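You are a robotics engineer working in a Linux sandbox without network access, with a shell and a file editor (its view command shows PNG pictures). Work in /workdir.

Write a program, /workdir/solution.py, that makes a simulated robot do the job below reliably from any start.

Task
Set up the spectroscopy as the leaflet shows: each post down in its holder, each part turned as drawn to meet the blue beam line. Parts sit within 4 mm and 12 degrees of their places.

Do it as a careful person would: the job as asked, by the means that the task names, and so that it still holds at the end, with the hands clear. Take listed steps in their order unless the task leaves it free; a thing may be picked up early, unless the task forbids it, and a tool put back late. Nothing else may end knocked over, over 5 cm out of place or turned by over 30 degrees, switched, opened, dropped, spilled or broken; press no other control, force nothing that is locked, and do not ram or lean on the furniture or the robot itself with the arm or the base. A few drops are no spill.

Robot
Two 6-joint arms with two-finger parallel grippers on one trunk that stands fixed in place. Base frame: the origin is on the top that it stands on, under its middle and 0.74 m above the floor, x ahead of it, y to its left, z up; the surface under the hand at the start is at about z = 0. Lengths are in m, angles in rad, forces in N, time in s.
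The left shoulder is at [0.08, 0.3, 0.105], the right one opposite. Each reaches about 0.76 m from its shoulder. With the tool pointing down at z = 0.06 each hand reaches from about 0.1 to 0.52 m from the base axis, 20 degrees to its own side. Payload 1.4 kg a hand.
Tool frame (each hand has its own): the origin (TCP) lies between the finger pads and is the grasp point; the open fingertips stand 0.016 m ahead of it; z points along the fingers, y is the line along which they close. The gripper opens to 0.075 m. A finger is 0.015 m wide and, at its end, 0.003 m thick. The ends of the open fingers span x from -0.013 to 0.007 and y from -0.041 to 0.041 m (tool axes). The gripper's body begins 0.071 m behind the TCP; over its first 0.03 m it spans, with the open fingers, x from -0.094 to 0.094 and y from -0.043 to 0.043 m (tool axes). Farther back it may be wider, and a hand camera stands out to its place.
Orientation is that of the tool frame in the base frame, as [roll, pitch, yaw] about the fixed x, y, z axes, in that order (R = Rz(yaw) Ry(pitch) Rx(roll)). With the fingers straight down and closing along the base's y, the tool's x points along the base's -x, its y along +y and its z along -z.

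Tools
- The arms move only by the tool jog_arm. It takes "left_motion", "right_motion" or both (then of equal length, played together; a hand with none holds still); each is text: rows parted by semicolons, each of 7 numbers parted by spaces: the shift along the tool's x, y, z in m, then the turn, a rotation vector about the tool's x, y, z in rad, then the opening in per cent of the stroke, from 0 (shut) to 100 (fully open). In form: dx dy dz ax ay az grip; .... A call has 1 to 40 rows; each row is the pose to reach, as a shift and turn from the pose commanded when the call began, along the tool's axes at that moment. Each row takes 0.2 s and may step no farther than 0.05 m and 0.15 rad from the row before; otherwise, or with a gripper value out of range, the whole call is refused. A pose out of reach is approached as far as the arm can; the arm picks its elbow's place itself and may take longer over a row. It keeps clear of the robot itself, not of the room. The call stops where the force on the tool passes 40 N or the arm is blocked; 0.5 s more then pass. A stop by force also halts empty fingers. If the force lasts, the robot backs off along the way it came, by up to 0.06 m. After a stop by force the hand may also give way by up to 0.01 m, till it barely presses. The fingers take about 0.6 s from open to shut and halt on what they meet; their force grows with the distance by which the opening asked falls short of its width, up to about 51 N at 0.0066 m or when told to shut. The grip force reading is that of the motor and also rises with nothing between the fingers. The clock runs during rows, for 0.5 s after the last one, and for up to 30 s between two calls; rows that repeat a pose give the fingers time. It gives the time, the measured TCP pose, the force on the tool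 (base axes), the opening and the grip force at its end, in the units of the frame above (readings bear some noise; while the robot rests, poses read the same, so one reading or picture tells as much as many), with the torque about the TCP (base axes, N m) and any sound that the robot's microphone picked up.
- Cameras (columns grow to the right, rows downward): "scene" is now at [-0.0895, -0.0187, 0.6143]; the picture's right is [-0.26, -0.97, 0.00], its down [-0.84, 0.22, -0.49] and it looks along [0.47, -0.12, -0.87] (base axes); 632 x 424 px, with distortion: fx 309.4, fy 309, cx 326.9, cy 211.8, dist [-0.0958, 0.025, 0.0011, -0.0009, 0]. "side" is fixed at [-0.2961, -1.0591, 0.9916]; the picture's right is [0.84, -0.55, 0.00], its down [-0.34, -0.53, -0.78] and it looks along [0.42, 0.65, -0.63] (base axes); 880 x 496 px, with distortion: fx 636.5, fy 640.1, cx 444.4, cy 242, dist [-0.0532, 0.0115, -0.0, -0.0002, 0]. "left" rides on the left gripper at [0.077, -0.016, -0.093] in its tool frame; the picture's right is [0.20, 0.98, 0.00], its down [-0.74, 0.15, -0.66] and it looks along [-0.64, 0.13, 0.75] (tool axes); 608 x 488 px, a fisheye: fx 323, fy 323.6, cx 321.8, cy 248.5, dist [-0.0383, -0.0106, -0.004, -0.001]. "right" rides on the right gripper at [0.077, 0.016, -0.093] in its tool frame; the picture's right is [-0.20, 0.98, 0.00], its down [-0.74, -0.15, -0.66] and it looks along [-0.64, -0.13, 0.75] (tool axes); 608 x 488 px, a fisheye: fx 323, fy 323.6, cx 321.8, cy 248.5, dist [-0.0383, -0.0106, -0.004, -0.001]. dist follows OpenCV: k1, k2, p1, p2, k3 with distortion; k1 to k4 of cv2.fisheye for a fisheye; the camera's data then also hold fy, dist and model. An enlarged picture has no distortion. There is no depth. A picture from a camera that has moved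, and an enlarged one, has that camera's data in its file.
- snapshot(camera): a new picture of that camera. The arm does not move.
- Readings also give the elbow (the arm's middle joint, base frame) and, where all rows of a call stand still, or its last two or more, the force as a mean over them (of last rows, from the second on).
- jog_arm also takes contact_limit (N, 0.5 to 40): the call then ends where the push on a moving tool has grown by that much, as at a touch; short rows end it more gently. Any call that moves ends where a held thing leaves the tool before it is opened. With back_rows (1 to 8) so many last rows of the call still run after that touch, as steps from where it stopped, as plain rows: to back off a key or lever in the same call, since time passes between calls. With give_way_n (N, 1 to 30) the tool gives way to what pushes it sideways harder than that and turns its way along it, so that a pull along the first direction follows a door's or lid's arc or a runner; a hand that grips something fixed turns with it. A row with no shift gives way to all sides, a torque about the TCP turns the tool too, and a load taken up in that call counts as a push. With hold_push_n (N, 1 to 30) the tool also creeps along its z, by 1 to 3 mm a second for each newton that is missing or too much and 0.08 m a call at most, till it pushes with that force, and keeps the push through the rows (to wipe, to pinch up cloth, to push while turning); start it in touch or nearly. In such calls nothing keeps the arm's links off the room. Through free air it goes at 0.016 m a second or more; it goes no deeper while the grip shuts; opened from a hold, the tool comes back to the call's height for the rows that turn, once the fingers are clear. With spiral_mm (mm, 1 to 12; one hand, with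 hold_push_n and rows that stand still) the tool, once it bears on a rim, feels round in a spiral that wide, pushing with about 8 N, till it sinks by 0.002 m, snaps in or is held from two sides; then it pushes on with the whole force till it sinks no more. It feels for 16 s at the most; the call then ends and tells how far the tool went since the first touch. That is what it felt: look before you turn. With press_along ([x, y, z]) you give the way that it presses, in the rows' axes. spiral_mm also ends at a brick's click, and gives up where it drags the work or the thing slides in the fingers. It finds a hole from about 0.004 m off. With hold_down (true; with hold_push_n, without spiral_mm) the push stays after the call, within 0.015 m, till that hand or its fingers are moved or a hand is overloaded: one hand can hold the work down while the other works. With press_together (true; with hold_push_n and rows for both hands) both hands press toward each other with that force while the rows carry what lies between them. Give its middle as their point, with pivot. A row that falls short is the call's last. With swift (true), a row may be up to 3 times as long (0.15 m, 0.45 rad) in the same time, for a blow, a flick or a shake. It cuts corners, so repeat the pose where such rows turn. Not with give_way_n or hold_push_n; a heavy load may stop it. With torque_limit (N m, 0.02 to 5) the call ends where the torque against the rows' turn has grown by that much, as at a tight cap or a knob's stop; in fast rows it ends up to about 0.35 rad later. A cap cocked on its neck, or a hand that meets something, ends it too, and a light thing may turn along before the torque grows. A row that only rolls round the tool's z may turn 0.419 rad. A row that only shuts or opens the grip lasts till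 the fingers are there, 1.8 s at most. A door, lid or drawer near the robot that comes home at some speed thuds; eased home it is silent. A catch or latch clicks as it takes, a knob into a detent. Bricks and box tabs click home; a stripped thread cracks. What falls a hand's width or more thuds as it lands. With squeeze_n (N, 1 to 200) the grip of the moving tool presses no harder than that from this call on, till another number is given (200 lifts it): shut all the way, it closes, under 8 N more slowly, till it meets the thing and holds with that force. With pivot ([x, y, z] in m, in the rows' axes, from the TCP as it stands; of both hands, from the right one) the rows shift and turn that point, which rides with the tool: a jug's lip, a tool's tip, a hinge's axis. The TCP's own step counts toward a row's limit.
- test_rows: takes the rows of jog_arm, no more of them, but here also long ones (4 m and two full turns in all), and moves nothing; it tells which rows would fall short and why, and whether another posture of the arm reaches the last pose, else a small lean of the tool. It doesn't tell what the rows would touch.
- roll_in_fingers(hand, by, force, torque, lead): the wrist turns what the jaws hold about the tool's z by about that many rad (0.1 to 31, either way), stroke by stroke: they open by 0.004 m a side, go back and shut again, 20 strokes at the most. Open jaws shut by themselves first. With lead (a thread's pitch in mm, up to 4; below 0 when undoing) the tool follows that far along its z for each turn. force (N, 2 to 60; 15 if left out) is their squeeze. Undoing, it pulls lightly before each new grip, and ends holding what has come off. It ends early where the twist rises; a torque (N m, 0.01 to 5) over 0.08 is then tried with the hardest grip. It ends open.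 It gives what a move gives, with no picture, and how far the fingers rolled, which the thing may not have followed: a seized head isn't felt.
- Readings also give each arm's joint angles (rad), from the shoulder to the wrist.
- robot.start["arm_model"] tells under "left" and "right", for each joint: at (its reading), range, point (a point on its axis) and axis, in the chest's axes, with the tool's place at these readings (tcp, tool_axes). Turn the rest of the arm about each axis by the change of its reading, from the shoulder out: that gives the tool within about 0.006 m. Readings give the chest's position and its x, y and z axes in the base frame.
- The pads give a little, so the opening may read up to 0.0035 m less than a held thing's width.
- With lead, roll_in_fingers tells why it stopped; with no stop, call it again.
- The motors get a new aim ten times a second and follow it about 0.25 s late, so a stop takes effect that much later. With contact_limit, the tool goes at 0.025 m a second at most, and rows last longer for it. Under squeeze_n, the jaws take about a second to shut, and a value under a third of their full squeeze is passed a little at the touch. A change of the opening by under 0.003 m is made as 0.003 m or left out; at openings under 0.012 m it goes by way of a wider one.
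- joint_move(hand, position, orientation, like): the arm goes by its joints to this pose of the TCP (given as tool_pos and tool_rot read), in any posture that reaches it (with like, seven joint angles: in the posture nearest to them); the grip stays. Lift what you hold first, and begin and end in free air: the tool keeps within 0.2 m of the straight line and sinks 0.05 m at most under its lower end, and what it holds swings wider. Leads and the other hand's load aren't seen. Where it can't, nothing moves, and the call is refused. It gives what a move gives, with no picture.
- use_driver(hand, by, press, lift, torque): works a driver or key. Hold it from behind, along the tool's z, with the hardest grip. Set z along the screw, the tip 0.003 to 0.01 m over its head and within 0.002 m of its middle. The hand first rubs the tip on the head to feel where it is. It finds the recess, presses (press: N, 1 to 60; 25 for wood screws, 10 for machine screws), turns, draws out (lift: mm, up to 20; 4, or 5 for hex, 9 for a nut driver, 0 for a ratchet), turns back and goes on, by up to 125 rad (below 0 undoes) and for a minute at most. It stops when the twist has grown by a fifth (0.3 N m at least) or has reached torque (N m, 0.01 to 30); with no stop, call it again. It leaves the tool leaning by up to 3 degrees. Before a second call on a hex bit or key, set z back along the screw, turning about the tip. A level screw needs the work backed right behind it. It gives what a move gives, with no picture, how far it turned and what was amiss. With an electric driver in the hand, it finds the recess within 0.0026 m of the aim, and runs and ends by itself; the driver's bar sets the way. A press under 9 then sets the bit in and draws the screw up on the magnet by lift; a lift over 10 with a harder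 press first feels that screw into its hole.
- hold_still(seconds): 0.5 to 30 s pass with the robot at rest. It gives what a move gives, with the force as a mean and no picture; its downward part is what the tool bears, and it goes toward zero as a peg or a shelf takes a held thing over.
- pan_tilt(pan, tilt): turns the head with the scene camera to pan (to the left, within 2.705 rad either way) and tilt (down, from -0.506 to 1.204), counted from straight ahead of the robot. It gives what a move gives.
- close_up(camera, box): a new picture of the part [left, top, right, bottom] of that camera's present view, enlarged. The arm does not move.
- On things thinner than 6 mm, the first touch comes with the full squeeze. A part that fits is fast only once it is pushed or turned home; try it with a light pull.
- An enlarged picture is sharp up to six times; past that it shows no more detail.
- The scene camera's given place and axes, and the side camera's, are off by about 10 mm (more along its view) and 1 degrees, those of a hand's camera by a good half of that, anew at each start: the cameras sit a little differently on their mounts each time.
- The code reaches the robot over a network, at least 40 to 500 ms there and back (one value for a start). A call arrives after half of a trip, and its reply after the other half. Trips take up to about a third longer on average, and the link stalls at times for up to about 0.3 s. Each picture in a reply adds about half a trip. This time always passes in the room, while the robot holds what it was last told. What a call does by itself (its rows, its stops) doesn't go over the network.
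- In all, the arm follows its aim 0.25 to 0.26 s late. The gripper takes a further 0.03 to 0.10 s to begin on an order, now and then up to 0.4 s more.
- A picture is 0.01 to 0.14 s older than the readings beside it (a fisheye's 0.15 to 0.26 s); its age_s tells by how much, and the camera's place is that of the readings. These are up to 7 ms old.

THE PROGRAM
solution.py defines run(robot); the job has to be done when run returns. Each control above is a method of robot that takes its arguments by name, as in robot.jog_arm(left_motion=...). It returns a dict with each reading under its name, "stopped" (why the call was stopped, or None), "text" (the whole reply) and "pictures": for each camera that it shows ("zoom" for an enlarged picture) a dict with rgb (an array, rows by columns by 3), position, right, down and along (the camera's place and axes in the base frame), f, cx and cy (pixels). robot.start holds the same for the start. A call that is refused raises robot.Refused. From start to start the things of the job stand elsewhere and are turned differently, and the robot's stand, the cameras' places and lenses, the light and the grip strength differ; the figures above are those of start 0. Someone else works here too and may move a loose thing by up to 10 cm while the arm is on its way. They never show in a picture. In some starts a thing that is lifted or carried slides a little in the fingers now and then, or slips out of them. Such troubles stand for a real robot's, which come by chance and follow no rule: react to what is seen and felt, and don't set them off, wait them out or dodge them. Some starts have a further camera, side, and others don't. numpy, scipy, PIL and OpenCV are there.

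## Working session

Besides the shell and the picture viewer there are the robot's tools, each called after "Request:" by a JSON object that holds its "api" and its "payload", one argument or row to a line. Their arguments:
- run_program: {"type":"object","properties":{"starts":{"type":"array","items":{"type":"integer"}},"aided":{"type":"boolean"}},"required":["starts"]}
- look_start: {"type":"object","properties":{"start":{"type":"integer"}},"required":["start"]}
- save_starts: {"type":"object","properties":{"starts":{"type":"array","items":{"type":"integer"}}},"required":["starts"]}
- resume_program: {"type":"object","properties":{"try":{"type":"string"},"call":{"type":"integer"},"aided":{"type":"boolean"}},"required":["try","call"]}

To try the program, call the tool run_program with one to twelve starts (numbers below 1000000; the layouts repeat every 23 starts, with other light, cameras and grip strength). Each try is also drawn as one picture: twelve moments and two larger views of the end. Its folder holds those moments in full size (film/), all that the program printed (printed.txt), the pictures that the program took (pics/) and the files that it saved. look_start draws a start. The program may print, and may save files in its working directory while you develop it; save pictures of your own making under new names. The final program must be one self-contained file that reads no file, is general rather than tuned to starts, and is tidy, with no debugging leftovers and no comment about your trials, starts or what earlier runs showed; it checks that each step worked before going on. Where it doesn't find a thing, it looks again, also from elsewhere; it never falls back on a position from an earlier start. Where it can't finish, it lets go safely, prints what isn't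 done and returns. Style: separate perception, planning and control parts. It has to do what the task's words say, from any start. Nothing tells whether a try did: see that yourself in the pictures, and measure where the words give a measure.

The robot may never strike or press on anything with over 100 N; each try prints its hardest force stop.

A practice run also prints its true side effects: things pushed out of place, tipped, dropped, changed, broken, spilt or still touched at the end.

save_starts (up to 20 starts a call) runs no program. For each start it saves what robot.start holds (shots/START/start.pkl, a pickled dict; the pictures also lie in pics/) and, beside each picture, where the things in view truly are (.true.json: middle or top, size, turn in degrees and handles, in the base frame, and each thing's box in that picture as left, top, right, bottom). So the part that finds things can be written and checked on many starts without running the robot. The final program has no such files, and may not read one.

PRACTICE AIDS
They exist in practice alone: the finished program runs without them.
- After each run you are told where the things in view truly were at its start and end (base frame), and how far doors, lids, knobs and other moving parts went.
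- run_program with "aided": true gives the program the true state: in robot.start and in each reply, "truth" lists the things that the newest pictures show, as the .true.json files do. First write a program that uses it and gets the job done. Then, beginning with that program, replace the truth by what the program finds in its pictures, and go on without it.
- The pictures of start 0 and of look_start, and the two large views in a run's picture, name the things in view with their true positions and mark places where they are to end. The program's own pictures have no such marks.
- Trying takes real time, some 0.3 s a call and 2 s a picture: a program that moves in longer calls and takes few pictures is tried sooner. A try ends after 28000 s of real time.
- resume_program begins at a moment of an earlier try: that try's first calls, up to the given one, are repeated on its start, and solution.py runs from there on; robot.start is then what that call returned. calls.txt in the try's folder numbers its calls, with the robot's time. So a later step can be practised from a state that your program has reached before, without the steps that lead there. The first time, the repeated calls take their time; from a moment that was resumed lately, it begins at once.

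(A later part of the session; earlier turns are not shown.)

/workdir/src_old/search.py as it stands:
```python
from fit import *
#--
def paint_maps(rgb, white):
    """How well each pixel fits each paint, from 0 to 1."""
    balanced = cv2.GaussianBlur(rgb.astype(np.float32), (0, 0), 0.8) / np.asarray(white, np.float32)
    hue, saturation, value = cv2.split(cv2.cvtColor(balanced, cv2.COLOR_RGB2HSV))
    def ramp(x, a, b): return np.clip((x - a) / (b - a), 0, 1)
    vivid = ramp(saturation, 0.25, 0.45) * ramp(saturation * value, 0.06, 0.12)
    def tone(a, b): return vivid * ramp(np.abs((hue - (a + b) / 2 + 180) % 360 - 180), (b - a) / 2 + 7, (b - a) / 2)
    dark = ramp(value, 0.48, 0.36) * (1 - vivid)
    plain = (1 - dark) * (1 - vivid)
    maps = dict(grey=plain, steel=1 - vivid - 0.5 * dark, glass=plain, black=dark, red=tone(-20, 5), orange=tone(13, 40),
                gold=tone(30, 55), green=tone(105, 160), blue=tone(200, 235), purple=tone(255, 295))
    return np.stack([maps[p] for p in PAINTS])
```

```bash
cd /workdir; cat src/world.py src/calib.py
```

```text
from search import *
#--
# ======================================================================
# Perception, part 4: what stands on the table, and where
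# ======================================================================

IN_STAND, ON_CELL_REST = 4 * MM, 7.5 * MM
LEVELS = (0.0, IN_STAND, ON_CELL_REST, 12 * MM, BOARD_TOP, 26 * MM, HOLDER_FLOOR)
SURE, BORNE_OUT = 0.48, 0.29


class World:
    def __init__(self, feet):
        self.feet = [Thing(ARM_FOOT, pose(foot), halo=5 * MM) for foot in feet]
        self.plate, self.holders, self.stands, self.leaflet, self.parts = None, [], [], [], []
        self.area, self.trodden = ((-0.1, 0.72), (-0.8, 0.8)), []

    @property
    def board(self):
        return self.plate.pose

    def put_board(self, where):
        self.plate = Thing(PLATE, where)
        self.holders = [Thing(HOLDER, where @ pose((*seat, 0))) for seat in HOLDERS]

    def things(self, but=()):
        plates = [self.plate] if self.plate else []
        return [thing for thing in plates + self.holders + self.stands + self.leaflet + self.feet + self.parts
                if thing not in but]

    def under(self, part):
        """The things that a part lies on or in."""
        foot = part.centre * (1, 1, 0) + Z * lowest(part.shape, part.pose)
        return [thing for thing in self.things(but=[part])
                if thing.shape.distances(apply(inverse(thing.pose), foot[None]))[0] < 4 * MM and thing.centre[2] < part.centre[2]]

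    def levels(self, kind, where):
        """Heights on which a part in about this pose could rest."""
        centre, on_post = apply(where, kind.shape.centre_of_mass), kind.has_post and where[2, 2] > 0.95
        for support in [self.plate] + self.stands:
            if np.all(np.abs(apply(inverse(support.pose), centre)[:2]) < support.shape.high[:2]):
                levels = [support.shape.high[2]]
                if support is self.plate:
                    near = min(np.linalg.norm((holder.pose - where)[:2, 3]) for holder in self.holders) < 12 * MM
                    return [HOLDER_FLOOR] if near and on_post else levels
                if support.shape is STANDS[2]:
                    return [ON_CELL_REST] if kind.name == "cell" else levels
                return levels + [IN_STAND] * bool(on_post)
        return [0.0]


def lowest(shape, where):
    return apply(where, shape.corners)[:, 2].min()


def grid_over(area, step):
    (x0, x1), (y0, y1) = area
    return np.array([(x, y, 0) for x in np.arange(x0 + step / 2, x1 + step / 2, step)
                     for y in np.arange(y0 + step / 2, y1 + step / 2, step)])


def area_round(point, reach, within=((-1, 1), (-1, 1))):
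    return [(max(value - reach, low), min(value + reach, high)) for value, (low, high) in zip(point, within)]


def best_views(views, points, radius):
    """For each point the number of the view that shows its surroundings best, or -1."""
    rooms = []
    for view in views:
        pixels, scale = view.project(points), view.scale(points)
        room = np.minimum(pixels, view.size - pixels).min(1) / scale
        rooms.append(np.where(room > 0, np.minimum(room / radius, 1) ** 2 * scale + room, 0))
    return np.where(np.max(rooms, axis=0) > 0, np.argmax(rooms, axis=0), -1)


def guesses_in(views, shape, paint, turns, area, grain, blockers, twins, count):
    """The likeliest poses of a shape in an area of the table, each with the view that shows it best."""
    spots = grid_over(area, 14 * grain)
    height = np.mean([(rotation @ shape.middle)[2] - lowest(shape, pose(rotation=rotation)) for rotation in turns])
    numbers, guesses = best_views(views, spots + height * Z, shape.radius + 7 * grain), []
    for number, view in enumerate(views):
        own = spots[numbers == number]
        if len(own):
            own = own[shows_paint(view, paint, own + height * Z, 7 * grain + 0.5 * shape.radius)]
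            for spot in own[~hidden(view, own + (height + 0.04) * Z, blockers)]:
                for first in range(0, len(turns), 100):
                    guesses += scan(view, shape, turns[first:first + 100], spot, grain)
    guesses = [where for _, where in best_guesses(guesses, shape, twins, count)]
    middles = np.reshape([apply(where, shape.middle) for where in guesses], (-1, 3))
    return [(views[n], where) for n, where in zip(best_views(views, middles, shape.radius), guesses) if n >= 0]


def find_fixture(views, shape, paint, turns, area, grain, blockers, slack):
    """Score and pose of something that stands flat on the table."""
    found = [(0.0, None)]
    for view, where in guesses_in(views, shape, paint, turns, area, grain, [], [np.eye(4)], 5):
        flat = belief(where, (0.03, 0.03, slack), (slack, slack, 0.5))
        where = fit_pose(view, shape, where, [flat], blockers, 1.4 * grain)[0]
        found.append((likeness(view, shape, where, blockers)[0], where))
    return max(found, key=lambda pair: pair[0])


def flattened(where):
    return pose(where[:3, 3] * (1, 1, 0), turn(Z * heading(where)))


def ball_clouds(balls):
    return [ball[:3] + ball[3] * np.r_[SLAB_NORMALS, -SLAB_NORMALS] for ball in balls]


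def find_fixtures(world, views, robot_balls):
    """Finds the leaflet and the stands, which the hands have to keep clear of."""
    turns = [turn(Z * angle) for angle in np.arange(-0.3, 0.31, 0.05)]
    score, where = find_fixture(views, LEAFLET, None, turns, ((0.47, 0.7), (-0.55, 0.55)), 9 * MM, [robot_balls], 2 * MM)
    world.leaflet = [Thing(LEAFLET, flattened(where))] if score > 0.1 else []
    world.area = area_round(where[:3, 3], 0.62, world.area) if world.leaflet else world.area
    world.stands = []
    for shape in STANDS:
        things, grain = world.things(), max(3 * MM, shape.radius / 18)
        for view in views:
            view.leave_out(ball_clouds(robot_balls) + [cloud for thing in things for cloud in thing.clouds()])
        score, where = find_fixture(views, shape, "black", spins(30, np.pi), ((0.05, 0.68), world.area[1]), grain,
                                    things + [robot_balls], 2 * MM)
        trace('fixture', score, where)
        if score > 0.1:
            world.stands.append(Thing(shape, flattened(where)))


def settle_guess(world, view, kind, where, blockers):
    """Fits a guessed pose on each level that could bear it. Gives the best score and the part."""
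    shape, eye, fits = kind.shape, view.pose[:3, 3], []
    ray = eye - apply(where, shape.middle)

    def rated(fitted):
        score, in_sight = likeness(view, shape, fitted, blockers)
        return score * ramp(in_sight, 0.1, 0.45)

    starts = [(level, shifted(where, ray * (level - lowest(shape, where)) / ray[2])) for level in LEVELS]
    for start in [p for level, p in starts if np.abs(np.subtract(world.levels(kind, p), level)).min() < 1e-4] or [where]:
        fit = fit_pose(view, shape, start, [belief(start, (0.01, 0.01, 1.5 * MM), (0.02, 0.02, 0.3))], blockers)
        fits.append((rated(fit[0]), *fit))
    best = max(fits, key=lambda fit: fit[0])
    if best[0] > 0.08:
        fit = fit_pose(view, shape, best[1], [belief(best[1], (0.01, 0.01, 5 * MM), 0.25)], blockers, 6 * MM)
        best = max(best, (0.88 * rated(fit[0]), *fit), key=lambda fit: fit[0])
    part = Thing(shape, best[1], kind)
    part.information, part.seen_in = best[2], view
    return best[0], part


def overlaps(world, part, parts):
    """Whether a part would stand where one of the parts or something else is."""
    points, upright = apply(part.pose, part.shape.skin[::5]), part.kind.has_post and part.pose[2, 2] > 0.95
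    solids = parts + world.feet + world.leaflet + ([] if upright else world.stands + world.holders)
    return (any(np.linalg.norm(part.centre - other.centre) < 0.4 * min(part.shape.radius, other.shape.radius)
                for other in parts)
            or any((other.shape.distances(apply(inverse(other.pose), points)) < -MM).mean() > 0.1 for other in solids))


def turns_of(kind, thoroughness):
    """Orientations to try: the usual ways to stand, then the other ways, then any."""
    if thoroughness < 2:
        rests = kind.other_rests if thoroughness else kind.usual_rests
    else:
        heights = 1 - (2 * np.arange(40) + 1) / 40
        rests = [turn_between(np.r_[np.sqrt(1 - h * h) * np.array([np.cos(2.4 * k), np.sin(2.4 * k)]), h], Z)
                 for k, h in enumerate(heights)]
    count = 16 if thoroughness == 2 else 28
    return [spin @ rest for rest in rests
            for spin in (spins(count // kind.fold, 2 * np.pi / kind.fold) if abs(rest[2, 2]) > 0.99 else spins(count))]


def search_parts(world, views, kind, wanted, blockers, area, thoroughness):
    """Scored finds of a kind of part that are not among the world's parts yet, the best first."""
    turns, things = turns_of(kind, thoroughness), world.things()
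    if not turns:
        return []
    lookalikes = world.parts + (world.holders + world.feet if kind.paint in (None, "black") else [])
    clouds = [cloud for thing in lookalikes for cloud in thing.clouds()]
    for blocker in blockers:
        clouds += blocker.clouds() if isinstance(blocker, Thing) else ball_clouds(blocker)
    for view in views:
        view.leave_out(clouds)
    guesses = guesses_in(views, kind.shape, kind.paint, turns, area, 3 * MM, world.leaflet, kind.symmetries,
                         3 + 3 * wanted + 4 * thoroughness)
    finds = []
    for score, part in sorted((settle_guess(world, view, kind, where, things + blockers) for view, where in guesses),
                              key=lambda find: -find[0]):
        if not overlaps(world, part, world.parts + [other for _, other in finds]):
            finds.append((score, part))
    return finds


def loosened(information, shift, twist):
    return np.linalg.inv(np.linalg.inv(information + np.eye(6)) + np.diag(np.repeat([shift, twist], 3) ** 2))


def seated_information(part):
    """What is known of a part's pose from its being in its seat: little of its height and its turn."""
    play = (0.5 * MM, 0.012) if part.kind.has_post else (2 * MM, 0.08)
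    return belief(part.pose, (play[0], play[0], 4 * MM), (play[1], play[1], 0.15))[1]


def refit(view, part, blockers, shift):
    """Fits a part anew in another picture, whose camera may be off by shift.

    Gives the score, the share in sight and the part as it is seen now."""
    expected = (part.pose, loosened(part.information, shift, 0.006))
    again = Thing(part.shape, part.pose, part.kind)
    again.pose, again.information = fit_pose(view, part.shape, part.pose, [expected], blockers, max(2 * shift + MM, 4 * MM))
    return *likeness(view, part.shape, again.pose, blockers), again


def missing_kinds(world):
    """How many of each kind of part are not known, coloured kinds first, as they are easiest to tell."""
    kinds = sorted(KINDS.values(), key=lambda kind: kind.paint in (None, "black"))
    counts = [sum(step[0] is kind for step in STEPS.values()) - sum(part.kind is kind for part in world.parts)
              for kind in kinds]
    return [(kind, count) for kind, count in zip(kinds, counts) if count > 0]


def credit(world, part, standpoints, shift=3 * MM):
    """How well the standpoints with the best sight of a part bear it out, and how many they count for.

    A standpoint is a list of views from one place, with what blocks their sight."""
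    sights = []
    for views, blockers in standpoints:
        number = best_views(views, part.centre[None], part.shape.radius)[0]
        if number >= 0 and views[number].scale(part.centre) > 550:
            view, blockers = views[number], world.things(but=[part]) + blockers
            open_share = 1 - hidden(view, apply(part.pose, part.shape.hull_points[::4]), blockers).mean()
            sights.append((open_share * view.scale(part.centre), view, blockers))
    total, weights, best = 0.0, 0.0, (0.2, part)
    for _, view, blockers in sorted(sights, key=lambda sight: -sight[0])[:5]:
        score, in_sight, again = refit(view, part, blockers, shift)
        weight = ramp(in_sight, 0.25, 0.8) * ramp(view.scale(part.centre), 400, 1200)
        total, weights = total + weight * score, weights + weight
        if view is not part.seen_in:
            best = max(best, (weight * score, again), key=lambda pair: pair[0])
    return total / (weights + 0.25), weights, best[1]


def find_missing(world, searched, standpoints, thoroughness, area):
    """Adds the missing parts that one view shows beyond doubt, or that several agree on.

    Gives the scored finds that remain in doubt."""
    doubtful = []
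    for views, blockers in searched:
        for kind, count in missing_kinds(world):
            finds = search_parts(world, views, kind, count, blockers, area, thoroughness)[:count + 2]
            for score, part in (find for find in finds if count and find[0] > 0.13):
                share, weight, again = credit(world, part, standpoints)
                trace('cand', kind.name, thoroughness, score, share, weight, part)
                if (share > BORNE_OUT and weight > 1.5) or (score > SURE and not thoroughness and share > 0.2):
                    world.parts.append(again)
                    count -= 1
                else:
                    doubtful.append((max(share, 0.6 * score) / (1 + thoroughness), part))
    return doubtful
from world import *
#--
# ======================================================================
# Perception, part 5: calibrating the cameras and the arms on the board's dots
# ======================================================================

# Corners of a finger's outline as its camera sees it, in mm, y counted from the pad.
FINGER_OUTLINE = np.array([(6.5, 22.8, -48.5), (6.7, 7.45, -12.4), (6.7, 2.5, 14.8), (5.9, 0, 14.8), (-6, -0.3, 13.3),
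                           (-45.4, 1.9, -30.9)]) * MM


def calibrate_head(views, board):
    """Gives the error of the scene camera's mount and the board's pose, or None."""
    for reach in (9 * MM, 4 * MM):
        sightings = [(view, *fit) for view in views if (fit := fit_dots(view, board, reach))]
        if not sightings:
            return None

        def misses(x):
            flat = pose((*x[6:8], 0), turn(Z * x[8]))
            return np.concatenate([x[:6] / 0.012] + [
                pose_error(view.stated @ nudge(x) @ local, flat, middle) / np.repeat([0.5 * MM, 0.003], 3)
                for view, local, middle in sightings])

        x = least_squares(misses, np.r_[np.zeros(6), board[:2, 3], heading(board)], loss="soft_l1").x
        board = pose((*x[6:8], 0), turn(Z * x[8]))
        for view in views:
            view.pose = view.stated @ nudge(x)
    return nudge(x), board


def camera_from_fingers(views, opening, stated):
    """The pose of a hand's camera in the frame of its fingers, from their dark outline."""
    picture = np.percentile([view.rgb.mean(2) for view in views], 75, axis=0).astype(np.float32)
    picture = cv2.GaussianBlur(np.log(picture + 15), (0, 0), 0.8)
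    lines = [np.linspace(a, b, 2 * count + 1)[1::2]
             for a, b, count in zip(FINGER_OUTLINE, FINGER_OUTLINE[1:], (16, 12, 3, 3, 24))]
    ahead = np.concatenate([line + 0.01 * (line[-1] - line[0]) for line in lines])
    both = np.array([np.concatenate([(points + Y * opening / 2) * (1, sign, 1) for sign in SIGNS])
                     for points in (np.concatenate(lines), ahead)])

    def outline_at(x):
        pixels = views[0].pixels(apply(inverse(stated @ nudge(x)), both))
        return pixels[0], unit(pixels[1] - pixels[0])[:, ::-1] * (1, -1) * np.repeat([1, -1], len(ahead))[:, None]

    def contrast(x):
        pixels, outward = outline_at(x)
        return np.tanh(3 * (sample(picture, pixels + 4 * outward) - sample(picture, pixels - 4 * outward))).sum()

    x = max((np.r_[shift * MM, 0, 0, 0] for shift in np.mgrid[-12:13:2, -12:13:2, -21:22:3].reshape(3, -1).T),
            key=contrast)
    for reach in (8, 6, 4, 3, 2, 2):
        pixels, outward = outline_at(x)
        steps = np.arange(-reach - 1, reach + 1.1, 0.5)
        profile = sample(picture, pixels[:, None] + steps[:, None] * outward[:, None])
        rise = np.maximum(profile[:, 2:] - profile[:, :-2], 0)
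        offset = rise ** 3 @ steps[1:-1] / ((rise ** 3).sum(1) + 1e-9)
        weight = 2 * ramp(rise.max(1), 0, 0.15) / np.hypot(1, 3 * offset / reach)
        x = least_squares(lambda v: np.r_[weight * (((outline_at(v)[0] - pixels) * outward).sum(1) - offset),
                                          v / 0.006], x, x_scale=0.01).x
    return stated @ nudge(x)


class ArmModel:
    """Where the fingers and the camera of an arm truly are, given its joint readings.

    Its errors are a pose of the foot, joint offsets and a pose of the tool."""

    SPREADS = np.r_[[0.008] * 3, [0.015] * 3, [0.03] * 6, [1.2 * MM] * 3, [0.006] * 3]

    def __init__(self, chain, sign):
        self.chain, self.errors, self.sightings, self.calibrated = chain, np.zeros(18), [], False
        axes = np.array([(0.203 * sign, 0.979, 0), (-0.7386, 0.1535 * sign, -0.6565), (-0.6428, 0.1332 * sign, 0.7544)])
        place = np.array([77.4, -16.2 * sign, -93.6]) * MM
        self.camera = self.stated_camera = pose(place, Rotation.from_matrix(axes.T).as_matrix())

    def tool(self, q, errors=None):
        x = self.errors if errors is None else errors
        return nudge(x[:6]) @ self.chain.forward(q + x[6:12]) @ nudge(x[12:])

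    def solve(self, tools):
        """Joint readings at which the fingers are at these poses, and their margin to the limits."""
        x = self.errors
        return self.chain.solve(inverse(nudge(x[:6])) @ tools @ inverse(nudge(x[12:])), x[6:12])

    def learn(self, q, camera, point):
        """Takes in the camera's true pose, as found from dots round a point."""
        self.sightings.append((q, camera, apply(inverse(camera), point)))
        q, cameras, points = (np.array(column) for column in zip(*self.sightings[-60:]))
        spread = 0.5 * MM + 0.002 * np.linalg.norm(points, axis=1, keepdims=True)

        def misses(x):
            model = self.tool(q, x) @ self.camera
            shift = ((model - cameras)[:, :3, :3] @ points[..., None])[..., 0] + (model - cameras)[:, :3, 3]
            twist = np.cross(cameras[:, :3, :3], model[:, :3, :3], axis=1).sum(2) / 2
            return np.r_[x / self.SPREADS, np.c_[shift / spread, twist / (2 * spread)].ravel()]

        self.errors = least_squares(misses, self.errors, x_scale=self.SPREADS, loss="soft_l1", f_scale=2.5,
                                    max_nfev=10).x
```

```bash
cd /workdir; cat src/arm.py src/space.py
```

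```text
from calib import *
#--
# ======================================================================
# Control: one arm
# ======================================================================

# Friction makes each joint trail its command by about TRAIL. A tremor that dies away cancels that.
TRAIL = np.array([4.5, 11, 7, 8, 7, 7]) * 1e-3
TREMOR = np.array([2.2, -1.8, 1.4, -1.1, 0.8, -0.5, 0])
TREMOR_SIGNS = np.array([(1, 1, a, b, c, 1) for a in SIGNS for b in SIGNS for c in SIGNS])


class Trouble(Exception):
    """A step did not go as planned."""


class Changed(Trouble):
    """Things are not as they were when the step was planned."""


class BoardMoved(Trouble):
    """The breadboard is not where it was."""


class Lost(Trouble):
    """A part is not where it was thought to be."""

    def __init__(self, part, how):
        super().__init__(f"the {part.kind.name} {how}")
        self.part = part


class Arm:
    """Moves an arm by joint angles. Its aim is where it would come to rest, if nothing held it."""

    def __init__(self, robot, side):
        self.robot, self.side = robot, side
        self.chain = Chain(robot.start["arm_model"][side], np.array(robot.start["chest position"]))
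        self.model = ArmModel(self.chain, 1 if side == "left" else -1)
        self.correction, self.opening = np.eye(4), STROKE
        self.held = self.grasp = self.hold = self.first_hold = self.hold_width = None
        self.lens = View(robot.start["pictures"][side])
        self.read(robot.start)
        self.aim, self.lead = self.q, np.zeros(6)

    def read(self, reply):
        """Takes in a reply. Its tool pose tells the joint angles more finely than their own readings."""
        rounded = np.array(reply[self.side + "_joint angles"])[self.chain.used]
        rotation = Rotation.from_euler("xyz", reply[self.side + "_tool_rot"]).as_matrix()
        fine = self.chain.solve(pose(reply[self.side + "_tool_pos"], rotation))[0]
        self.q = fine if np.abs(fine - rounded).max() < 0.03 else rounded
        self.width, self.stopped = reply[self.side + "_width"], reply.get("stopped")

    @property
    def tool(self):
        """True pose of the fingers."""
        return self.correction @ self.model.tool(self.q)

    def solve(self, tools):
        return self.model.solve(inverse(self.correction) @ tools)

    def balls(self, q=None):
        """Balls that cover the arm and its hand, as it stands or at other joint angles."""
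        q = self.q if q is None else q
        hand = moved_balls(self.model.tool(q), hand_balls(self.width, self.model.camera))
        return np.r_[arm_balls(self.chain, q), hand[hand[:, 3] > 0]]

    def look(self):
        """A new picture from the hand."""
        view = View(self.robot.snapshot(camera=self.side)["pictures"][self.side])
        view.pose = self.tool @ self.model.camera
        return view

    def fingers(self, tool=None, width=None):
        tool, width = self.tool if tool is None else tool, width or self.width
        return [Thing(FINGERS[sign], tool @ pose(Y * sign * width / 2), halo=1.2 * MM) for sign in SIGNS]

    def share_in_sight(self, q, points):
        """The share of the points that the hand's camera would see from other joint angles."""
        tool = self.model.tool(q)
        self.lens.pose = tool @ self.model.camera
        return 1 - hidden(self.lens, points, self.fingers(tool, self.opening)).mean()

    def motion(self, path, opening):
        """The argument that gives the robot a path of joint angles as rows."""
        rows = inverse(self.chain.forward(self.aim + self.lead)) @ self.chain.forward(path)
        texts, turned = [], np.zeros(3)
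        for row in rows:
            short = turn_vector(row)
            turned = min((short, short - 2 * np.pi * unit(short)), key=lambda way: np.linalg.norm(way - turned))
            texts.append(" ".join(f"{value:.5f}" for value in (*row[:3, 3], *turned, 100 * opening / STROKE)))
        return {self.side + "_motion": ";".join(texts)}

    def permits(self, path, opening=None):
        """Whether the robot itself finds a path in reach and clear of its body."""
        path = path[np.linspace(0, len(path) - 1, min(len(path), 40)).round().astype(int)]
        try:
            reply = self.robot.test_rows(**self.motion(path, self.opening if opening is None else opening))
        except self.robot.Refused:
            return True
        trace('permits', reply["text"])
        return "fall short" not in reply["text"]

    def send(self, aims, leads, **options):
        """Commands joint angles, each with its lead. Tells whether all of them were run."""
        for first in range(0, len(aims), 30):
            some_aims, some_leads = aims[first:first + 30], leads[first:first + 30]
            reply = self.robot.jog_arm(**self.motion(some_aims + some_leads, self.opening), **options)
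            self.read(reply)
            trace('move', self, some_aims, some_leads, reply)
            self.aim, self.lead = some_aims[-1], some_leads[-1]
            if reply["stopped"] or "out of reach" in reply["text"]:
                self.aim, self.lead = self.q, np.zeros(6)
                return False
        return True

    def follow(self, path, touching=False, trembling=False, calm=True):
        """Runs through joint angles, and calms the joints' friction at the end.

        Unless the hand is touching something, the next move counts from where this one got to."""
        sways = self.chain.forward(path[-1] + TRAIL * TREMOR_SIGNS) - self.chain.forward(path[-1])
        tremor = TRAIL * TREMOR_SIGNS[np.linalg.norm(sways[:, :3] @ (0, 0, 0.04, 1), axis=1).argmin()]
        leads = [self.lead]
        for step in np.diff(np.r_[[self.aim], path], axis=0):
            leads.append(np.sign(step) * TRAIL + (leads[-1] - np.sign(step) * TRAIL) * np.exp(-np.abs(step) / 0.003))
        leads = 1.8 * np.outer((-1) ** np.arange(len(path), 0, -1), tremor) if trembling else np.array(leads[1:])
        if calm:
            ending = TREMOR[2 * trembling:]
            path, leads = np.r_[path, [path[-1]] * len(ending)], np.r_[leads, np.outer(ending, tremor)]
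        done = self.send(np.array(path), leads)
        if not touching:
            self.aim = self.q
        return done

    def paced(self, corners, pace):
        """Rows along straight lines through joint angles, easing in and out; pace 1 is the fastest."""
        corners = np.r_[[self.aim], corners]
        fine = np.concatenate([np.linspace(a, b, 10, endpoint=False) for a, b in zip(corners, corners[1:])]
                              + [corners[-1:]])
        tools = self.chain.forward(fine)
        effort = np.max([np.linalg.norm(np.diff(tools[:, :3, 3], axis=0), axis=1) / 0.034,
                         np.linalg.norm(np.diff(tools[:, :3, :3], axis=0), axis=(1, 2)) / (0.105 * np.sqrt(2)),
                         np.abs(np.diff(fine, axis=0)).max(1) / 0.105], axis=0) / pace
        length = np.r_[0, np.cumsum(effort + 1e-9)]
        steps = np.r_[0.5, np.ones(max(int(np.ceil(length[-1] - 1)), 0)), 0.5] if length[-1] > 0.5 else np.ones(1)
        marks = np.cumsum(steps) * length[-1] / steps.sum()
        return np.transpose([np.interp(marks, length, angles) for angles in fine.T])

    def travel(self, corners, pace=1.0, **manner):
        return self.follow(self.paced(corners, pace), **manner)

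    def along(self, tools, pace=0.3, **manner):
        """Moves the fingers through poses."""
        corners, margins = self.solve(np.array(tools))
        if margins.min() < -0.01 or np.abs(np.diff(np.r_[[self.aim], corners], axis=0)).max() > 1.0:
            raise Trouble("the arm can't follow the line")
        return self.travel(corners, pace, **manner)

    def straight(self, target, pace=0.3, **manner):
        start = self.correction @ self.model.tool(self.aim)
        return self.along([blend(start, target, share) for share in np.linspace(0, 1, 6)[1:]], pace, **manner)

    def settle(self, target, point, tolerance):
        """Corrects the fingers' pose till a point that rides with them is where it should be."""
        for _ in range(3):
            error = pose_error(self.tool, target, point)
            if np.linalg.norm(error[:3] * (1, 1, 0.6)) < tolerance and np.linalg.norm(error[3:]) < 20 * tolerance:
                break
            self.straight(target)

    def grip(self, opening, **options):
        """Opens or shuts the fingers, and waits till they have stopped."""
        self.opening = float(np.clip(opening, 0, STROKE))
        self.send(np.array([self.aim] * 2), np.array([self.lead] * 2), **options)
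        for _ in range(5):
            width = self.width
            if opening > 0 and abs(width - self.opening) < 2 * MM:
                break
            self.send(self.aim[None], self.lead[None])
            if abs(self.width - width) < 0.4 * MM:
                break

    def back_off(self, distance):
        """Draws the fingers back along their length, as far as the arm can."""
        tools = np.array([self.tool @ pose(-Z * distance * share) for share in np.linspace(0.2, 1, 5)])
        limits = self.chain.limits
        self.travel(np.clip(self.solve(tools)[0], limits[:, 0] + 0.02, limits[:, 1] - 0.02), 0.3)

    def take(self, part, grasp, hold):
        """Notes that the fingers hold a part, whose pose in the tool frame is given."""
        self.held, self.grasp, self.hold_width, part.held = part, grasp, self.width, True
        self.hold = self.first_hold = hold

    def release(self):
        if self.held:
            self.held.held, self.held = False, None

    def check_hold(self):
        """Raises Lost if the fingers have closed on nothing."""
        part = self.held
        if part and self.stopped:
            self.grip(0.0)
        if part and self.width < min(self.hold_width - 6 * MM, 0.5 * self.hold_width):
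            part.pose = self.tool @ self.hold
            self.release()
            raise Lost(part, "slipped out of the fingers")
from arm import *
#--
# ======================================================================
# Planning, part 1: free space and paths
# ======================================================================

PARK = np.array([0, -0.8, 1.85, 0.55, 1.57, -1.3])
ROOMY = 25 * MM
ABOVE_ALL = 0.13


class Space:
    """What one arm has to keep clear of, with the other arm parked."""

    def __init__(self, world, arm, other, ignored=(), carriers=()):
        self.arm, self.carriers, self.feet = arm, carriers, [arm.chain.base, other.chain.base]
        self.things = world.things(but=[*ignored, arm.held, *world.feet])
        self.others = np.r_[POLE_BALLS, other.balls(PARK)]
        places = np.array([thing.centre for thing in world.parts + world.stands] + [(0.52, 0, 0)])
        self.low = np.array([-0.45, min(-0.52, places[:, 1].min() - 0.19)])
        self.high = np.array([max(0.66, places[:, 0].max() + 0.07), max(0.52, places[:, 1].max() + 0.19)])

    def room(self, balls):
        """Clearance, up to ROOMY, of each set of balls (sets, balls, 4). Gaps to what bears a part count more."""
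        centres, radii = balls[..., :3].reshape(-1, 3), balls[..., 3].ravel()
        room = np.minimum(centres[:, :2] - self.low, self.high - centres[:, :2]).min(1) + ROOMY / 2
        room = np.minimum(np.minimum(room - radii, 2.5 * (centres[:, 2] - radii)), ROOMY)
        squares, low, high = (centres ** 2).sum(1), centres.min(0) - radii.max(), centres.max(0) + radii.max()
        for thing in self.things:
            centre, reach = thing.centre, thing.shape.radius + ROOMY
            if np.all((centre + reach > low) & (centre - reach < high)):
                near = np.flatnonzero(squares - 2 * centres @ centre + centre @ centre < (reach + radii) ** 2)
                gaps = thing.shape.distances(apply(inverse(thing.pose), centres[near])) - radii[near]
                room[near] = np.minimum(room[near], gaps * (4 if thing in self.carriers else 1))
        return room.reshape(balls.shape[:2]).min(1)

    def gaps(self, q, opening, load=None):
        """At joint angles (n, 6): the gaps to things, to the robot itself and to the table's top.

        A load is given as points in the tool frame."""
        balls = hand_balls(opening, self.arm.model.camera)
        outer = np.r_[balls[balls[:, 3] > 0], balls[balls[:, 3] == 0][::9]]
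        if load is not None:
            load = np.c_[load, np.full(len(load), 1.5 * MM)]
            balls, outer = np.r_[balls, load], np.r_[outer, load[:18]]
        tools = self.arm.correction @ self.arm.model.tool(q)
        hand, outer, links = moved_balls(tools, balls), moved_balls(tools, outer), arm_balls(self.arm.chain, q)
        own = [ball_gaps(np.concatenate([outer, links], 1), self.others), ball_gaps(outer, links[:, :6]) + 5 * MM]
        own += [(FOOT_HULL.depths(outer[..., :3] - foot).min(-1) - outer[..., 3]).min(1) for foot in self.feet]
        return np.array([np.minimum(self.room(hand), self.room(links)), np.min(own, axis=0),
                         (hand[..., 2] - hand[..., 3]).min(1)])

    def clearance(self, q, opening, load=None):
        return self.gaps(q, opening, load)[:2].min(0)

    def raised(self, q, height):
        """Joint angles with the arm swung up at the shoulder."""
        reach = np.linalg.norm((self.arm.chain.forward(q)[:3, 3] - self.arm.chain.base)[:2])
        return q - np.eye(6)[1] * height / max(reach, 0.25)

    def hoisted(self, q, height, outward=0.0):
        """Joint angles with the wrist higher, the hand leaning no more than it has to."""
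        chain, tool = self.arm.chain, self.arm.chain.forward(q)
        shift = Z * height + outward * unit((tool[:3, 3] - chain.base) * (1, 1, 0))
        return np.clip(chain.solve(shifted(tool, shift))[0], chain.limits[:, 0] + 0.06, chain.limits[:, 1] - 0.06)

    def detours(self, start, goal, random):
        """Lists of joint angles to go by, the short and plain ones first."""
        heights = (0, 0.05), (0.05, 0), (0.05, 0.05), (0.04, 0.1), (0.1, 0.04), (0.1, 0.1), (0.15, 0.15), (0.22, 0.22)
        plain = [[]] + [[lift(start, a), lift(goal, b)] for lift in (self.raised, self.hoisted) for a, b in heights]
        yield from sorted(plain, key=lambda vias: np.abs(np.diff([start, *vias, goal], axis=0)).max(1).sum())
        limits, model = self.arm.chain.limits, self.arm.model
        for k in range(160):
            ends = []
            for q in (start, goal):
                height, backed = random.uniform(0.02, 0.2), model.solve(model.tool(q) @ pose(-Z * random.uniform(0, 0.07)))
                ends.append([backed[0]] * int(backed[1] > 0.03 and k % 3 == 0))
                q = ends[-1][0] if ends[-1] else q
                ends[-1].append(self.hoisted(q, height, random.normal() * 0.05) if random.random() < 0.6
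                                else self.raised(q, height))
            middle = ((ends[0][-1] + ends[1][-1]) / 2 if k % 2 else PARK) + random.normal(size=6) * 0.35
            yield ends[0] + [np.clip(middle, limits[:, 0] + 0.1, limits[:, 1] - 0.1)] * (k % 4 != 0) + ends[1][::-1]

    def route(self, goal, random):
        """Corners of a free path to the given joint angles, above all loose parts except near its ends."""
        arm = self.arm
        load = None if arm.held is None else apply(arm.hold, arm.held.shape.hull_points)
        opening, ends = max(arm.opening, arm.width), np.array([arm.aim, goal])
        end_gaps, end_places = self.gaps(ends, opening, load), arm.model.tool(ends)[:, None, :3, 3]
        best, best_lack = None, np.inf
        for number, vias in enumerate(self.detours(*ends, random)):
            corners = np.array([arm.aim, *vias, goal])
            path = np.concatenate([np.linspace(a, b, int(np.abs(b - a).max() / 0.04) + 4)
                                   for a, b in zip(corners, corners[1:])])
            tools = arm.model.tool(path)
            margins = arm.model.solve(tools)[1]
            if margins.min() < min(0.04, *margins[[0, -1]]) - 0.005:
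                continue
            away = tools[:, :3, 3] - end_places
            far, aside = np.linalg.norm(away, axis=2), np.linalg.norm(away[..., :2], axis=2)
            wanted = (end_gaps[..., None] - MM + np.array([0.15 * far, 0.15 * far, 0.9 * aside - 0.01])).min(1)
            lacks = np.minimum(wanted, [[18 * MM], [30 * MM], [ABOVE_ALL]]) - self.gaps(path, opening, load)
            lack = (lacks.max(1) * (1, 0.5, 0.12)).max()
            if lack < best_lack and (lack > 10 * MM or arm.permits(path)):
                best, best_lack = corners[1:], lack
            if best_lack <= (0.5 * MM if number < 16 else 4 * MM):
                break
        trace('route', number, best_lack)
        if best_lack > 10 * MM:
            raise Trouble("no free path")
        return best

    def viewpoints(self, target, distances, count, random):
        """Joint angles, far apart, from which the hand's camera sees a point of the table."""
        arm, size = self.arm, 6000
        chain, offset = arm.chain, target - arm.chain.base
        q = random.uniform((-0.8, -0.7, 0.5, 1.9, 0.95, -1.9), (0.8, 1.1, 2.4, 3.4, 2.2, 1.9), (size, 6))
        q[:, 0] += chain.sense * np.arctan2(offset[1], max(offset[0], 0.1))
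        q[:, 3] -= q[:, 1] + q[:, 2]
        tools = arm.model.tool(q)
        cameras = tools @ arm.model.camera
        sight = target - cameras[:, :3, 3]
        distance, local = np.linalg.norm(sight, axis=1), (unit(sight)[:, None] @ cameras[:, :3, :3])[:, 0]
        cost = (np.linalg.norm(local - (0, -0.2, 0.98), axis=1) * 2 + unit(sight)[:, 2]
                + 8 * np.abs(distance - np.clip(distance, *distances)))
        cost[arm.model.solve(tools)[1] < 0.1] = np.inf
        order = np.argsort(cost)[:600]
        order = order[np.all(self.gaps(q[order], STROKE).T > (20 * MM, 35 * MM, ABOVE_ALL + 0.02), axis=1)][:60]
        chosen = list(order[:1])
        while 0 < len(chosen) < min(count, len(order)):
            apart = np.linalg.norm((q[order, None] - q[chosen]) * (2, 1.5, 1.5, 1.5, 1.5, 0.5), axis=2).min(1)
            chosen.append(order[np.argmax(apart - cost[order])])
        return list(q[chosen])


def ball_gaps(balls, others):
    """Least gap between each set of balls (sets, n, 4) and other balls, one set of them or one for each."""
    a, b = balls[..., :3], others[..., :3]
    squares = (a * a).sum(-1)[..., None] + (b * b).sum(-1)[..., None, :] - 2 * a @ np.swapaxes(b, -1, -2)
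    return (np.sqrt(np.abs(squares)) - balls[:, :, None, 3] - others[..., None, :, 3]).min((1, 2))
```

```bash
cd /workdir; cat src/plan.py src/goals.py src/job.py
```

```text
from space import *
#--
# ======================================================================
# Planning, part 2: grasps, and the transfers that take a part to its place
# ======================================================================

BACK = 38 * MM
GAP = 16 * MM
TRANSFER_COST = 3.0


class Grasp:
    """A pose of the tool in a part's frame."""

    def __init__(self, tool, width, cost):
        self.tool, self.width, self.cost = tool, width, cost
        self.opening = min(width + GAP, STROKE)


@lru_cache(maxsize=None)
def grasps_of(kind):
    """Every way, in steps of 15 degrees, to bring the fingers to one of a kind's grips."""
    grasps, camera = [], pose((0.077, 0, -0.094))
    for point, axis, width, cost in kind.grips:
        balls = np.concatenate([hand_balls(width + 3 * MM, camera)] + [
            hand_balls(width + GAP / 2, camera) - (0, 0, back, 0) for back in (6 * MM, 14 * MM, 25 * MM, BACK)])
        first = unit(np.cross(axis, X if abs(axis[0]) < 0.9 else Y))
        for closing in (axis, -axis):
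            for angle in np.arange(24) * np.pi / 12:
                along = turn(axis * angle) @ first
                axes = np.c_[np.cross(closing, along), closing, along]
                tool = pose(point - axes @ PAD, axes)
                gaps = kind.shape.distances(apply(tool, balls[:, :3])) - 1.2 * balls[:, 3]
                if gaps.min() > 1.0 * MM and (along[2] < 0.3 or not kind.has_post or not kind.stands):
                    grasps.append(Grasp(tool, width, cost))
    return grasps


class Place:
    """A pose in which a part may be left: in a holder (by number), on a carrier, or loose."""

    def __init__(self, where, cost=0.0, holder=None, carriers=(), final=False):
        self.pose, self.cost, self.holder, self.carriers, self.final = where, cost, holder, carriers, final
        self.lift = 41 * MM if holder is not None else 30 * MM
        self.q = self.seated = self.lifted = None


class Transfer:
    def __init__(self, arm, grasp, source, target, cost, swing=None):
        self.arm, self.grasp, self.source, self.target, self.cost, self.swing = arm, grasp, source, target, cost, swing


def holder_of(world, part):
    """Number of the holder that a part's post is in, or None."""
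    local = inverse(world.board) @ part.pose
    distances = np.linalg.norm(HOLDERS - local[:2, 3], axis=1)
    inside = part.kind.has_post and distances.min() < 5 * MM and local[2, 2] > 0.98 and local[2, 3] < HOLDER_TOP - 5 * MM
    return int(distances.argmin()) if inside else None


def in_holder(world, number, yaw):
    return world.board @ pose((*HOLDERS[number], HOLDER_FLOOR), turn(Z * yaw))


class Planner:
    """Finds the cheapest chain of transfers that brings one part to one of its goals."""

    def __init__(self, world, arms, space_of, part, shunned):
        self.world, self.arms, self.space_of, self.part = world, arms, space_of, part
        self.holder = next((arm for arm in arms if arm.held is part), None)
        self.grasps = grasps_of(part.kind) + ([Grasp(inverse(self.holder.hold), self.holder.grasp.width, 0.0)]
                                              if self.holder else [])
        self.own_costs = np.array([[grasp.cost + shunned.get((arm, grasp), 0) for grasp in self.grasps] for arm in arms])

    def rate(self, place):
        """Fills in what each grasp costs each arm at a place: to hold the part there, and to lift it too."""
        tools = place.pose @ np.array([grasp.tool for grasp in self.grasps])
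        openings = np.array([grasp.opening for grasp in self.grasps])
        lean = np.arccos(np.clip(-tools[:, 2, 2], -1, 1))
        place.q, place.seated, place.lifted = np.zeros((2, len(tools), 6)), *np.full((2, 2, len(tools)), np.inf)
        for side, arm in enumerate(self.arms):
            space = self.space_of(arm, [self.part], place.carriers)
            q, margins = arm.model.solve(np.array([tools, tools @ pose(-Z * BACK), pose(Z * place.lift) @ tools]))
            margins = np.where(np.abs(q - q[0]).max(2) < 0.8, margins, -1)
            room, place.q[side] = np.full((3, len(tools)), -1.0), q[0]
            for opening in np.unique(openings):
                numbers = np.flatnonzero((openings == opening) & (margins[:2].min(0) > 0.03) & (lean < 1.5))
                for k in range(3):
                    if len(numbers):
                        room[k, numbers] = space.clearance(q[k, numbers], opening)
                        numbers = numbers[room[k, numbers] > 3 * MM]
            for costs, count in ((place.seated, 2), (place.lifted, 3)):
                gap, margin = room[:count].min(0), margins[:count].min(0)
                cost = (lean / 0.9) ** 2 + 5 * ramp(gap, 15 * MM, 3 * MM) ** 2 + 1.5 * ramp(margin, 0.15, 0.03)
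                costs[side] = np.where((gap > 3 * MM) & (margin > 0.03), cost + self.own_costs[side] / 2, np.inf)

    def is_free(self, where, margin, carriers=()):
        points = apply(where, self.part.shape.hull_points)
        return all(thing.shape.distances(apply(inverse(thing.pose), points)).min() > margin
                   for thing in self.world.things(but=[self.part, self.world.plate, *carriers])
                   if np.linalg.norm(thing.centre - points[0]) < thing.shape.radius + 0.15)

    def holder_places(self, number, yaws, cost):
        poses = [in_holder(self.world, number, yaw) for yaw in yaws]
        return [Place(where, cost, number) for where in poses if self.is_free(where, 3 * MM, [self.world.holders[number]])]

    def table_places(self):
        """Places on free spots of the table, among the things that are known to stand on it."""
        shape, kind, things = self.part.shape, self.part.kind, self.world.things(but=[self.part])
        hull = ConvexHull(np.array([thing.centre[:2] for thing in things + [self.part]] + self.world.trodden)).equations
        spots = grid_over(((0.15, 0.55), (-0.6, 0.6)), 0.02)
        spots = spots[(spots[:, :2] @ hull[:, :2].T + hull[:, 2]).max(1) < 0]
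        room = np.min([thing.shape.distances(apply(inverse(thing.pose), spots + Z * z)) for thing in things
                       for z in (0.02, 0.07)], axis=0)
        room = np.minimum(room - (0.02 if kind.has_post and kind.stands else shape.radius), 0.05)
        rest, chosen = kind.usual_rests[0], []
        for wish in (self.part.centre, (0.3, 0, 0), (0.35, 0.2, 0), (0.35, -0.2, 0)):
            spot = spots[np.argmax(room - 0.15 * np.linalg.norm(spots - wish, axis=1))]
            if all(np.linalg.norm(spot - other) > 0.06 for other in chosen):
                chosen.append(spot)
        poses = [pose(spot - spin @ rest @ shape.middle * (1, 1, 0) - Z * lowest(shape, pose(rotation=rest)), spin @ rest)
                 for spot in chosen for spin in spins(8)]
        return [Place(where, 9.0 if kind.has_post and kind.stands else 1.5) for where in poses
                if self.is_free(where, 12 * MM)]

    def transfers(self, source, places):
        """The best transfer from a place to each of the others."""
        found = []
        for target in places:
            costs = source.lifted + target.lifted + 0.15 * np.abs(source.q - target.q).max(2)
            found.append((target, costs, None))
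        ring = [place for place in places if source.holder is not None and place.holder == source.holder]
        for sign in SIGNS if source.seated is not source.lifted else ():
            swings = [(sign * (heading(place.pose) - heading(source.pose)) + 0.01) % (2 * np.pi) - 0.01 for place in ring]
            last, last_swing, worst = source, 0.0, source.seated
            for swing, target in sorted(zip(swings, ring), key=lambda pair: pair[0]):
                if swing - last_swing > 0.6:
                    break
                worst = np.where(np.abs(target.q - last.q).max(2) < 1.0, np.maximum(worst, target.seated), np.inf)
                found.append((target, source.seated + worst + 0.2 * swing - 1.0, sign * swing))
                last, last_swing = target, swing
        for target, costs, swing in found:
            side, number = np.unravel_index(np.argmin(costs), costs.shape)
            if target is not source and np.isfinite(costs[side, number]):
                yield Transfer(self.arms[side], self.grasps[number], source, target,
                               TRANSFER_COST + costs[side, number] + target.cost, swing)

    def cheapest(self, start, places):
        for place in places:
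            if place.q is None:
                self.rate(place)
        chains, done = {start: (0.0, [])}, set()
        while len(done) < len(chains):
            place = min((p for p in chains if p not in done), key=lambda p: chains[p][0])
            cost, chain = chains[place]
            if place.final:
                return cost, chain
            done.add(place)
            for transfer in self.transfers(place, places):
                if cost + transfer.cost < chains.get(transfer.target, (np.inf,))[0]:
                    chains[transfer.target] = (cost + transfer.cost, chain + [transfer])
        return np.inf, []

    def start(self, carriers):
        start = Place(self.part.pose, holder=None if self.holder else holder_of(self.world, self.part), carriers=carriers)
        self.rate(start)
        if self.holder:
            start.seated = start.lifted = np.full_like(start.lifted, np.inf)
            start.lifted[self.arms.index(self.holder), -1] = 0
        return start

    def refuge(self, source):
        """Transfers that put a held part back on a place that it came from, or else anywhere."""
        places = [Place(source.pose, 0.0, source.holder, source.carriers)] + self.spare_places(None)
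        start = self.start(())
        for place in places:
            self.rate(place)
        return sorted(self.transfers(start, places), key=lambda transfer: transfer.cost)[:1]

    def spare_places(self, own):
        """Places to leave the part in for a while: empty holders other than its own, and the table."""
        taken = [own] + [holder_of(self.world, part) for part in self.world.parts if not part.held]
        numbers = [number for number in range(len(HOLDERS)) if number not in taken and self.part.kind.has_post]
        return [place for number in numbers
                for place in self.holder_places(number, np.arange(6) * np.pi / 3, 1.0)] + self.table_places()

    def plan(self, goals, carriers=(), effort=2):
        """Cost and transfers to one of the goals, by way of other places only where that pays."""
        start, own = self.start(carriers), goals[0].holder
        places = list(goals)
        result = self.cheapest(start, places)
        if own is not None and (result[0] > TRANSFER_COST + 5 or start.holder == own):
            yaws = heading(inverse(self.world.board) @ goals[0].pose) + np.arange(12) * np.pi / 6
            places += self.holder_places(own, [yaw for k, yaw in enumerate(yaws) if k % (12 // self.part.kind.fold)], 0.0)
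            result = self.cheapest(start, places)
        if result[0] > 2 * TRANSFER_COST + 7 and effort > 1:
            result = self.cheapest(start, places + self.spare_places(own))
        return result
from plan import *
#--
# ======================================================================
# Planning, part 3: what the leaflet asks for
# ======================================================================

def nearest_twin(part, wanted):
    """Among the poses that look the same as a part's, the one nearest to a wanted pose."""
    where = min((part.pose @ twin for twin in part.kind.symmetries), key=lambda p: gap(p, wanted)[1])
    if part.kind.name == "cell":
        roll = turn_vector(inverse(where) @ wanted)[0]
        where = where @ turned_about(np.eye(4), part.shape.middle, turn(X * roll))
    return where


def misfit(part, goal):
    """How far a part is from a goal, as a share of what is aimed at, which is well inside the task's limits."""
    error = pose_error(nearest_twin(part, goal), goal, part.shape.middle)
    return max(np.linalg.norm(error[:2]) / (3 * MM), abs(error[2]) / (2.6 * MM), np.linalg.norm(error[3:]) / 0.1)


def goals_of(world, name):
    """The places that meet a step of the leaflet; none, while the part that bears them is not set up."""
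    kind, seat, degrees = STEPS[name]
    if kind.has_post:
        number = int(np.argmin(np.linalg.norm(HOLDERS - np.array(seat) * MM, axis=1)))
        return [Place(in_holder(world, number, np.radians(degrees)) @ twin, holder=number, final=True)
                for twin in kind.symmetries]
    carriers = [part_of(world, other, 2.0) for other in seat[1:]]
    if not all(carriers):
        return []
    period = 2 * np.pi / carriers[0].kind.fold
    drawn = heading(world.board) + np.radians(degrees) - heading(carriers[0].pose)
    where = carriers[0].pose @ pose(Z * seat[0] * MM, turn(Z * period * round(drawn / period)))
    return [Place(where @ twin, carriers=carriers, final=True) for twin in kind.symmetries]


def part_of(world, name, tolerance):
    """The part that meets a step of the leaflet, or None."""
    return next((part for goal in goals_of(world, name)[:1] for part in world.parts
                 if part.kind is STEPS[name][0] and not part.held and misfit(part, goal.pose) < tolerance), None)
from hands import *
#--
# ======================================================================
# The job
# ======================================================================

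TRIES_PER_STEP = 12


class Job:
    def __init__(self, robot):
        self.scout = Scout(robot)
        self.world, self.arms, self.hands = self.scout.world, self.scout.arms, Hands(self.scout)
        self.accepted, self.shunned, self.tries = set(), {}, dict.fromkeys(STEPS, 0)

    def is_done(self, name):
        """Whether a step is met. Once it was, or after many tries, the task's own limits are enough."""
        lenient = name in self.accepted or self.tries[name] > TRIES_PER_STEP // 2
        return part_of(self.world, name, 1.5 if lenient else 1.0) is not None

    def planner(self, part):
        return Planner(self.world, self.arms, self.scout.space, part, self.shunned)

    def plan(self, name):
        """The part to take for a step, and its transfers."""
        taken = [part_of(self.world, other, 1.5) for other in STEPS if other != name]
        parts = [part for part in self.world.parts if part.kind is STEPS[name][0] and part not in taken]
        best = (np.inf, [], None)
        for effort in (1, 2):
            for part in [part for part in parts if part.held] or parts:
                cost, chain = self.planner(part).plan(goals_of(self.world, name), self.world.under(part), effort)
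                best = min(best, (cost, chain, part), key=lambda plan: plan[0])
            if best[0] < 13:
                break
        trace('plan', name, best)
        return best[2], best[1]

    def attempt(self, part, transfer):
        """Makes a transfer, and puts right what is known of the table if it fails."""
        try:
            self.hands.carry_out(part, transfer)
        except Lost as lost:
            print(lost)
            self.scout.find_again(lost.part)
        except BoardMoved as moved:
            print(moved)
            self.scout.find_board_again()
        except Changed as change:
            print(change)
        except Trouble as trouble:
            print(trouble)
            for grasp in (transfer.grasp, transfer.arm.grasp):
                self.shunned[transfer.arm, grasp] = self.shunned.get((transfer.arm, grasp), 0) + 1.5

    def set_down(self):
        """Frees the hands: what they hold goes back to where it came from, or to any free place."""
        for arm in self.arms:
            for _ in range(3):
                if arm.held:
                    chain = self.planner(arm.held).refuge(self.hands.source)
                    self.attempt(arm.held, chain[0] if chain else Transfer(arm, arm.grasp, None, self.hands.source, 0))

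    def do_step(self, name):
        failures = 0
        while not self.is_done(name) and goals_of(self.world, name) and self.tries[name] < TRIES_PER_STEP:
            self.tries[name] += 1
            part, chain = self.plan(name)
            if not chain and not any(arm.held for arm in self.arms):
                break
            if chain:
                self.attempt(part, chain[0])
            failures = failures + 1 if any(arm.held for arm in self.arms) else 0
            if failures > 2 or not chain:
                self.set_down()
        self.set_down()
        if self.is_done(name):
            self.accepted.add(name)
        trace('step', name, self.is_done(name))

    def run(self):
        self.scout.survey()
        for _ in range(3):
            for name in STEPS:
                try:
                    self.do_step(name)
                except Trouble as trouble:
                    print(trouble)
            self.scout.review()
            if all(map(self.is_done, STEPS)):
                break


def run(robot):
    job = Job(robot)
    try:
        job.run()
        job.set_down()
        for arm in job.arms:
            job.scout.park(arm)
    except (Trouble, robot.Refused) as trouble:
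        print(trouble)
    undone = [name for name in STEPS if job.world.plate is None or not job.is_done(name)]
    print("Not done: " + ", ".join(undone) if undone else "All parts are set up.")
```

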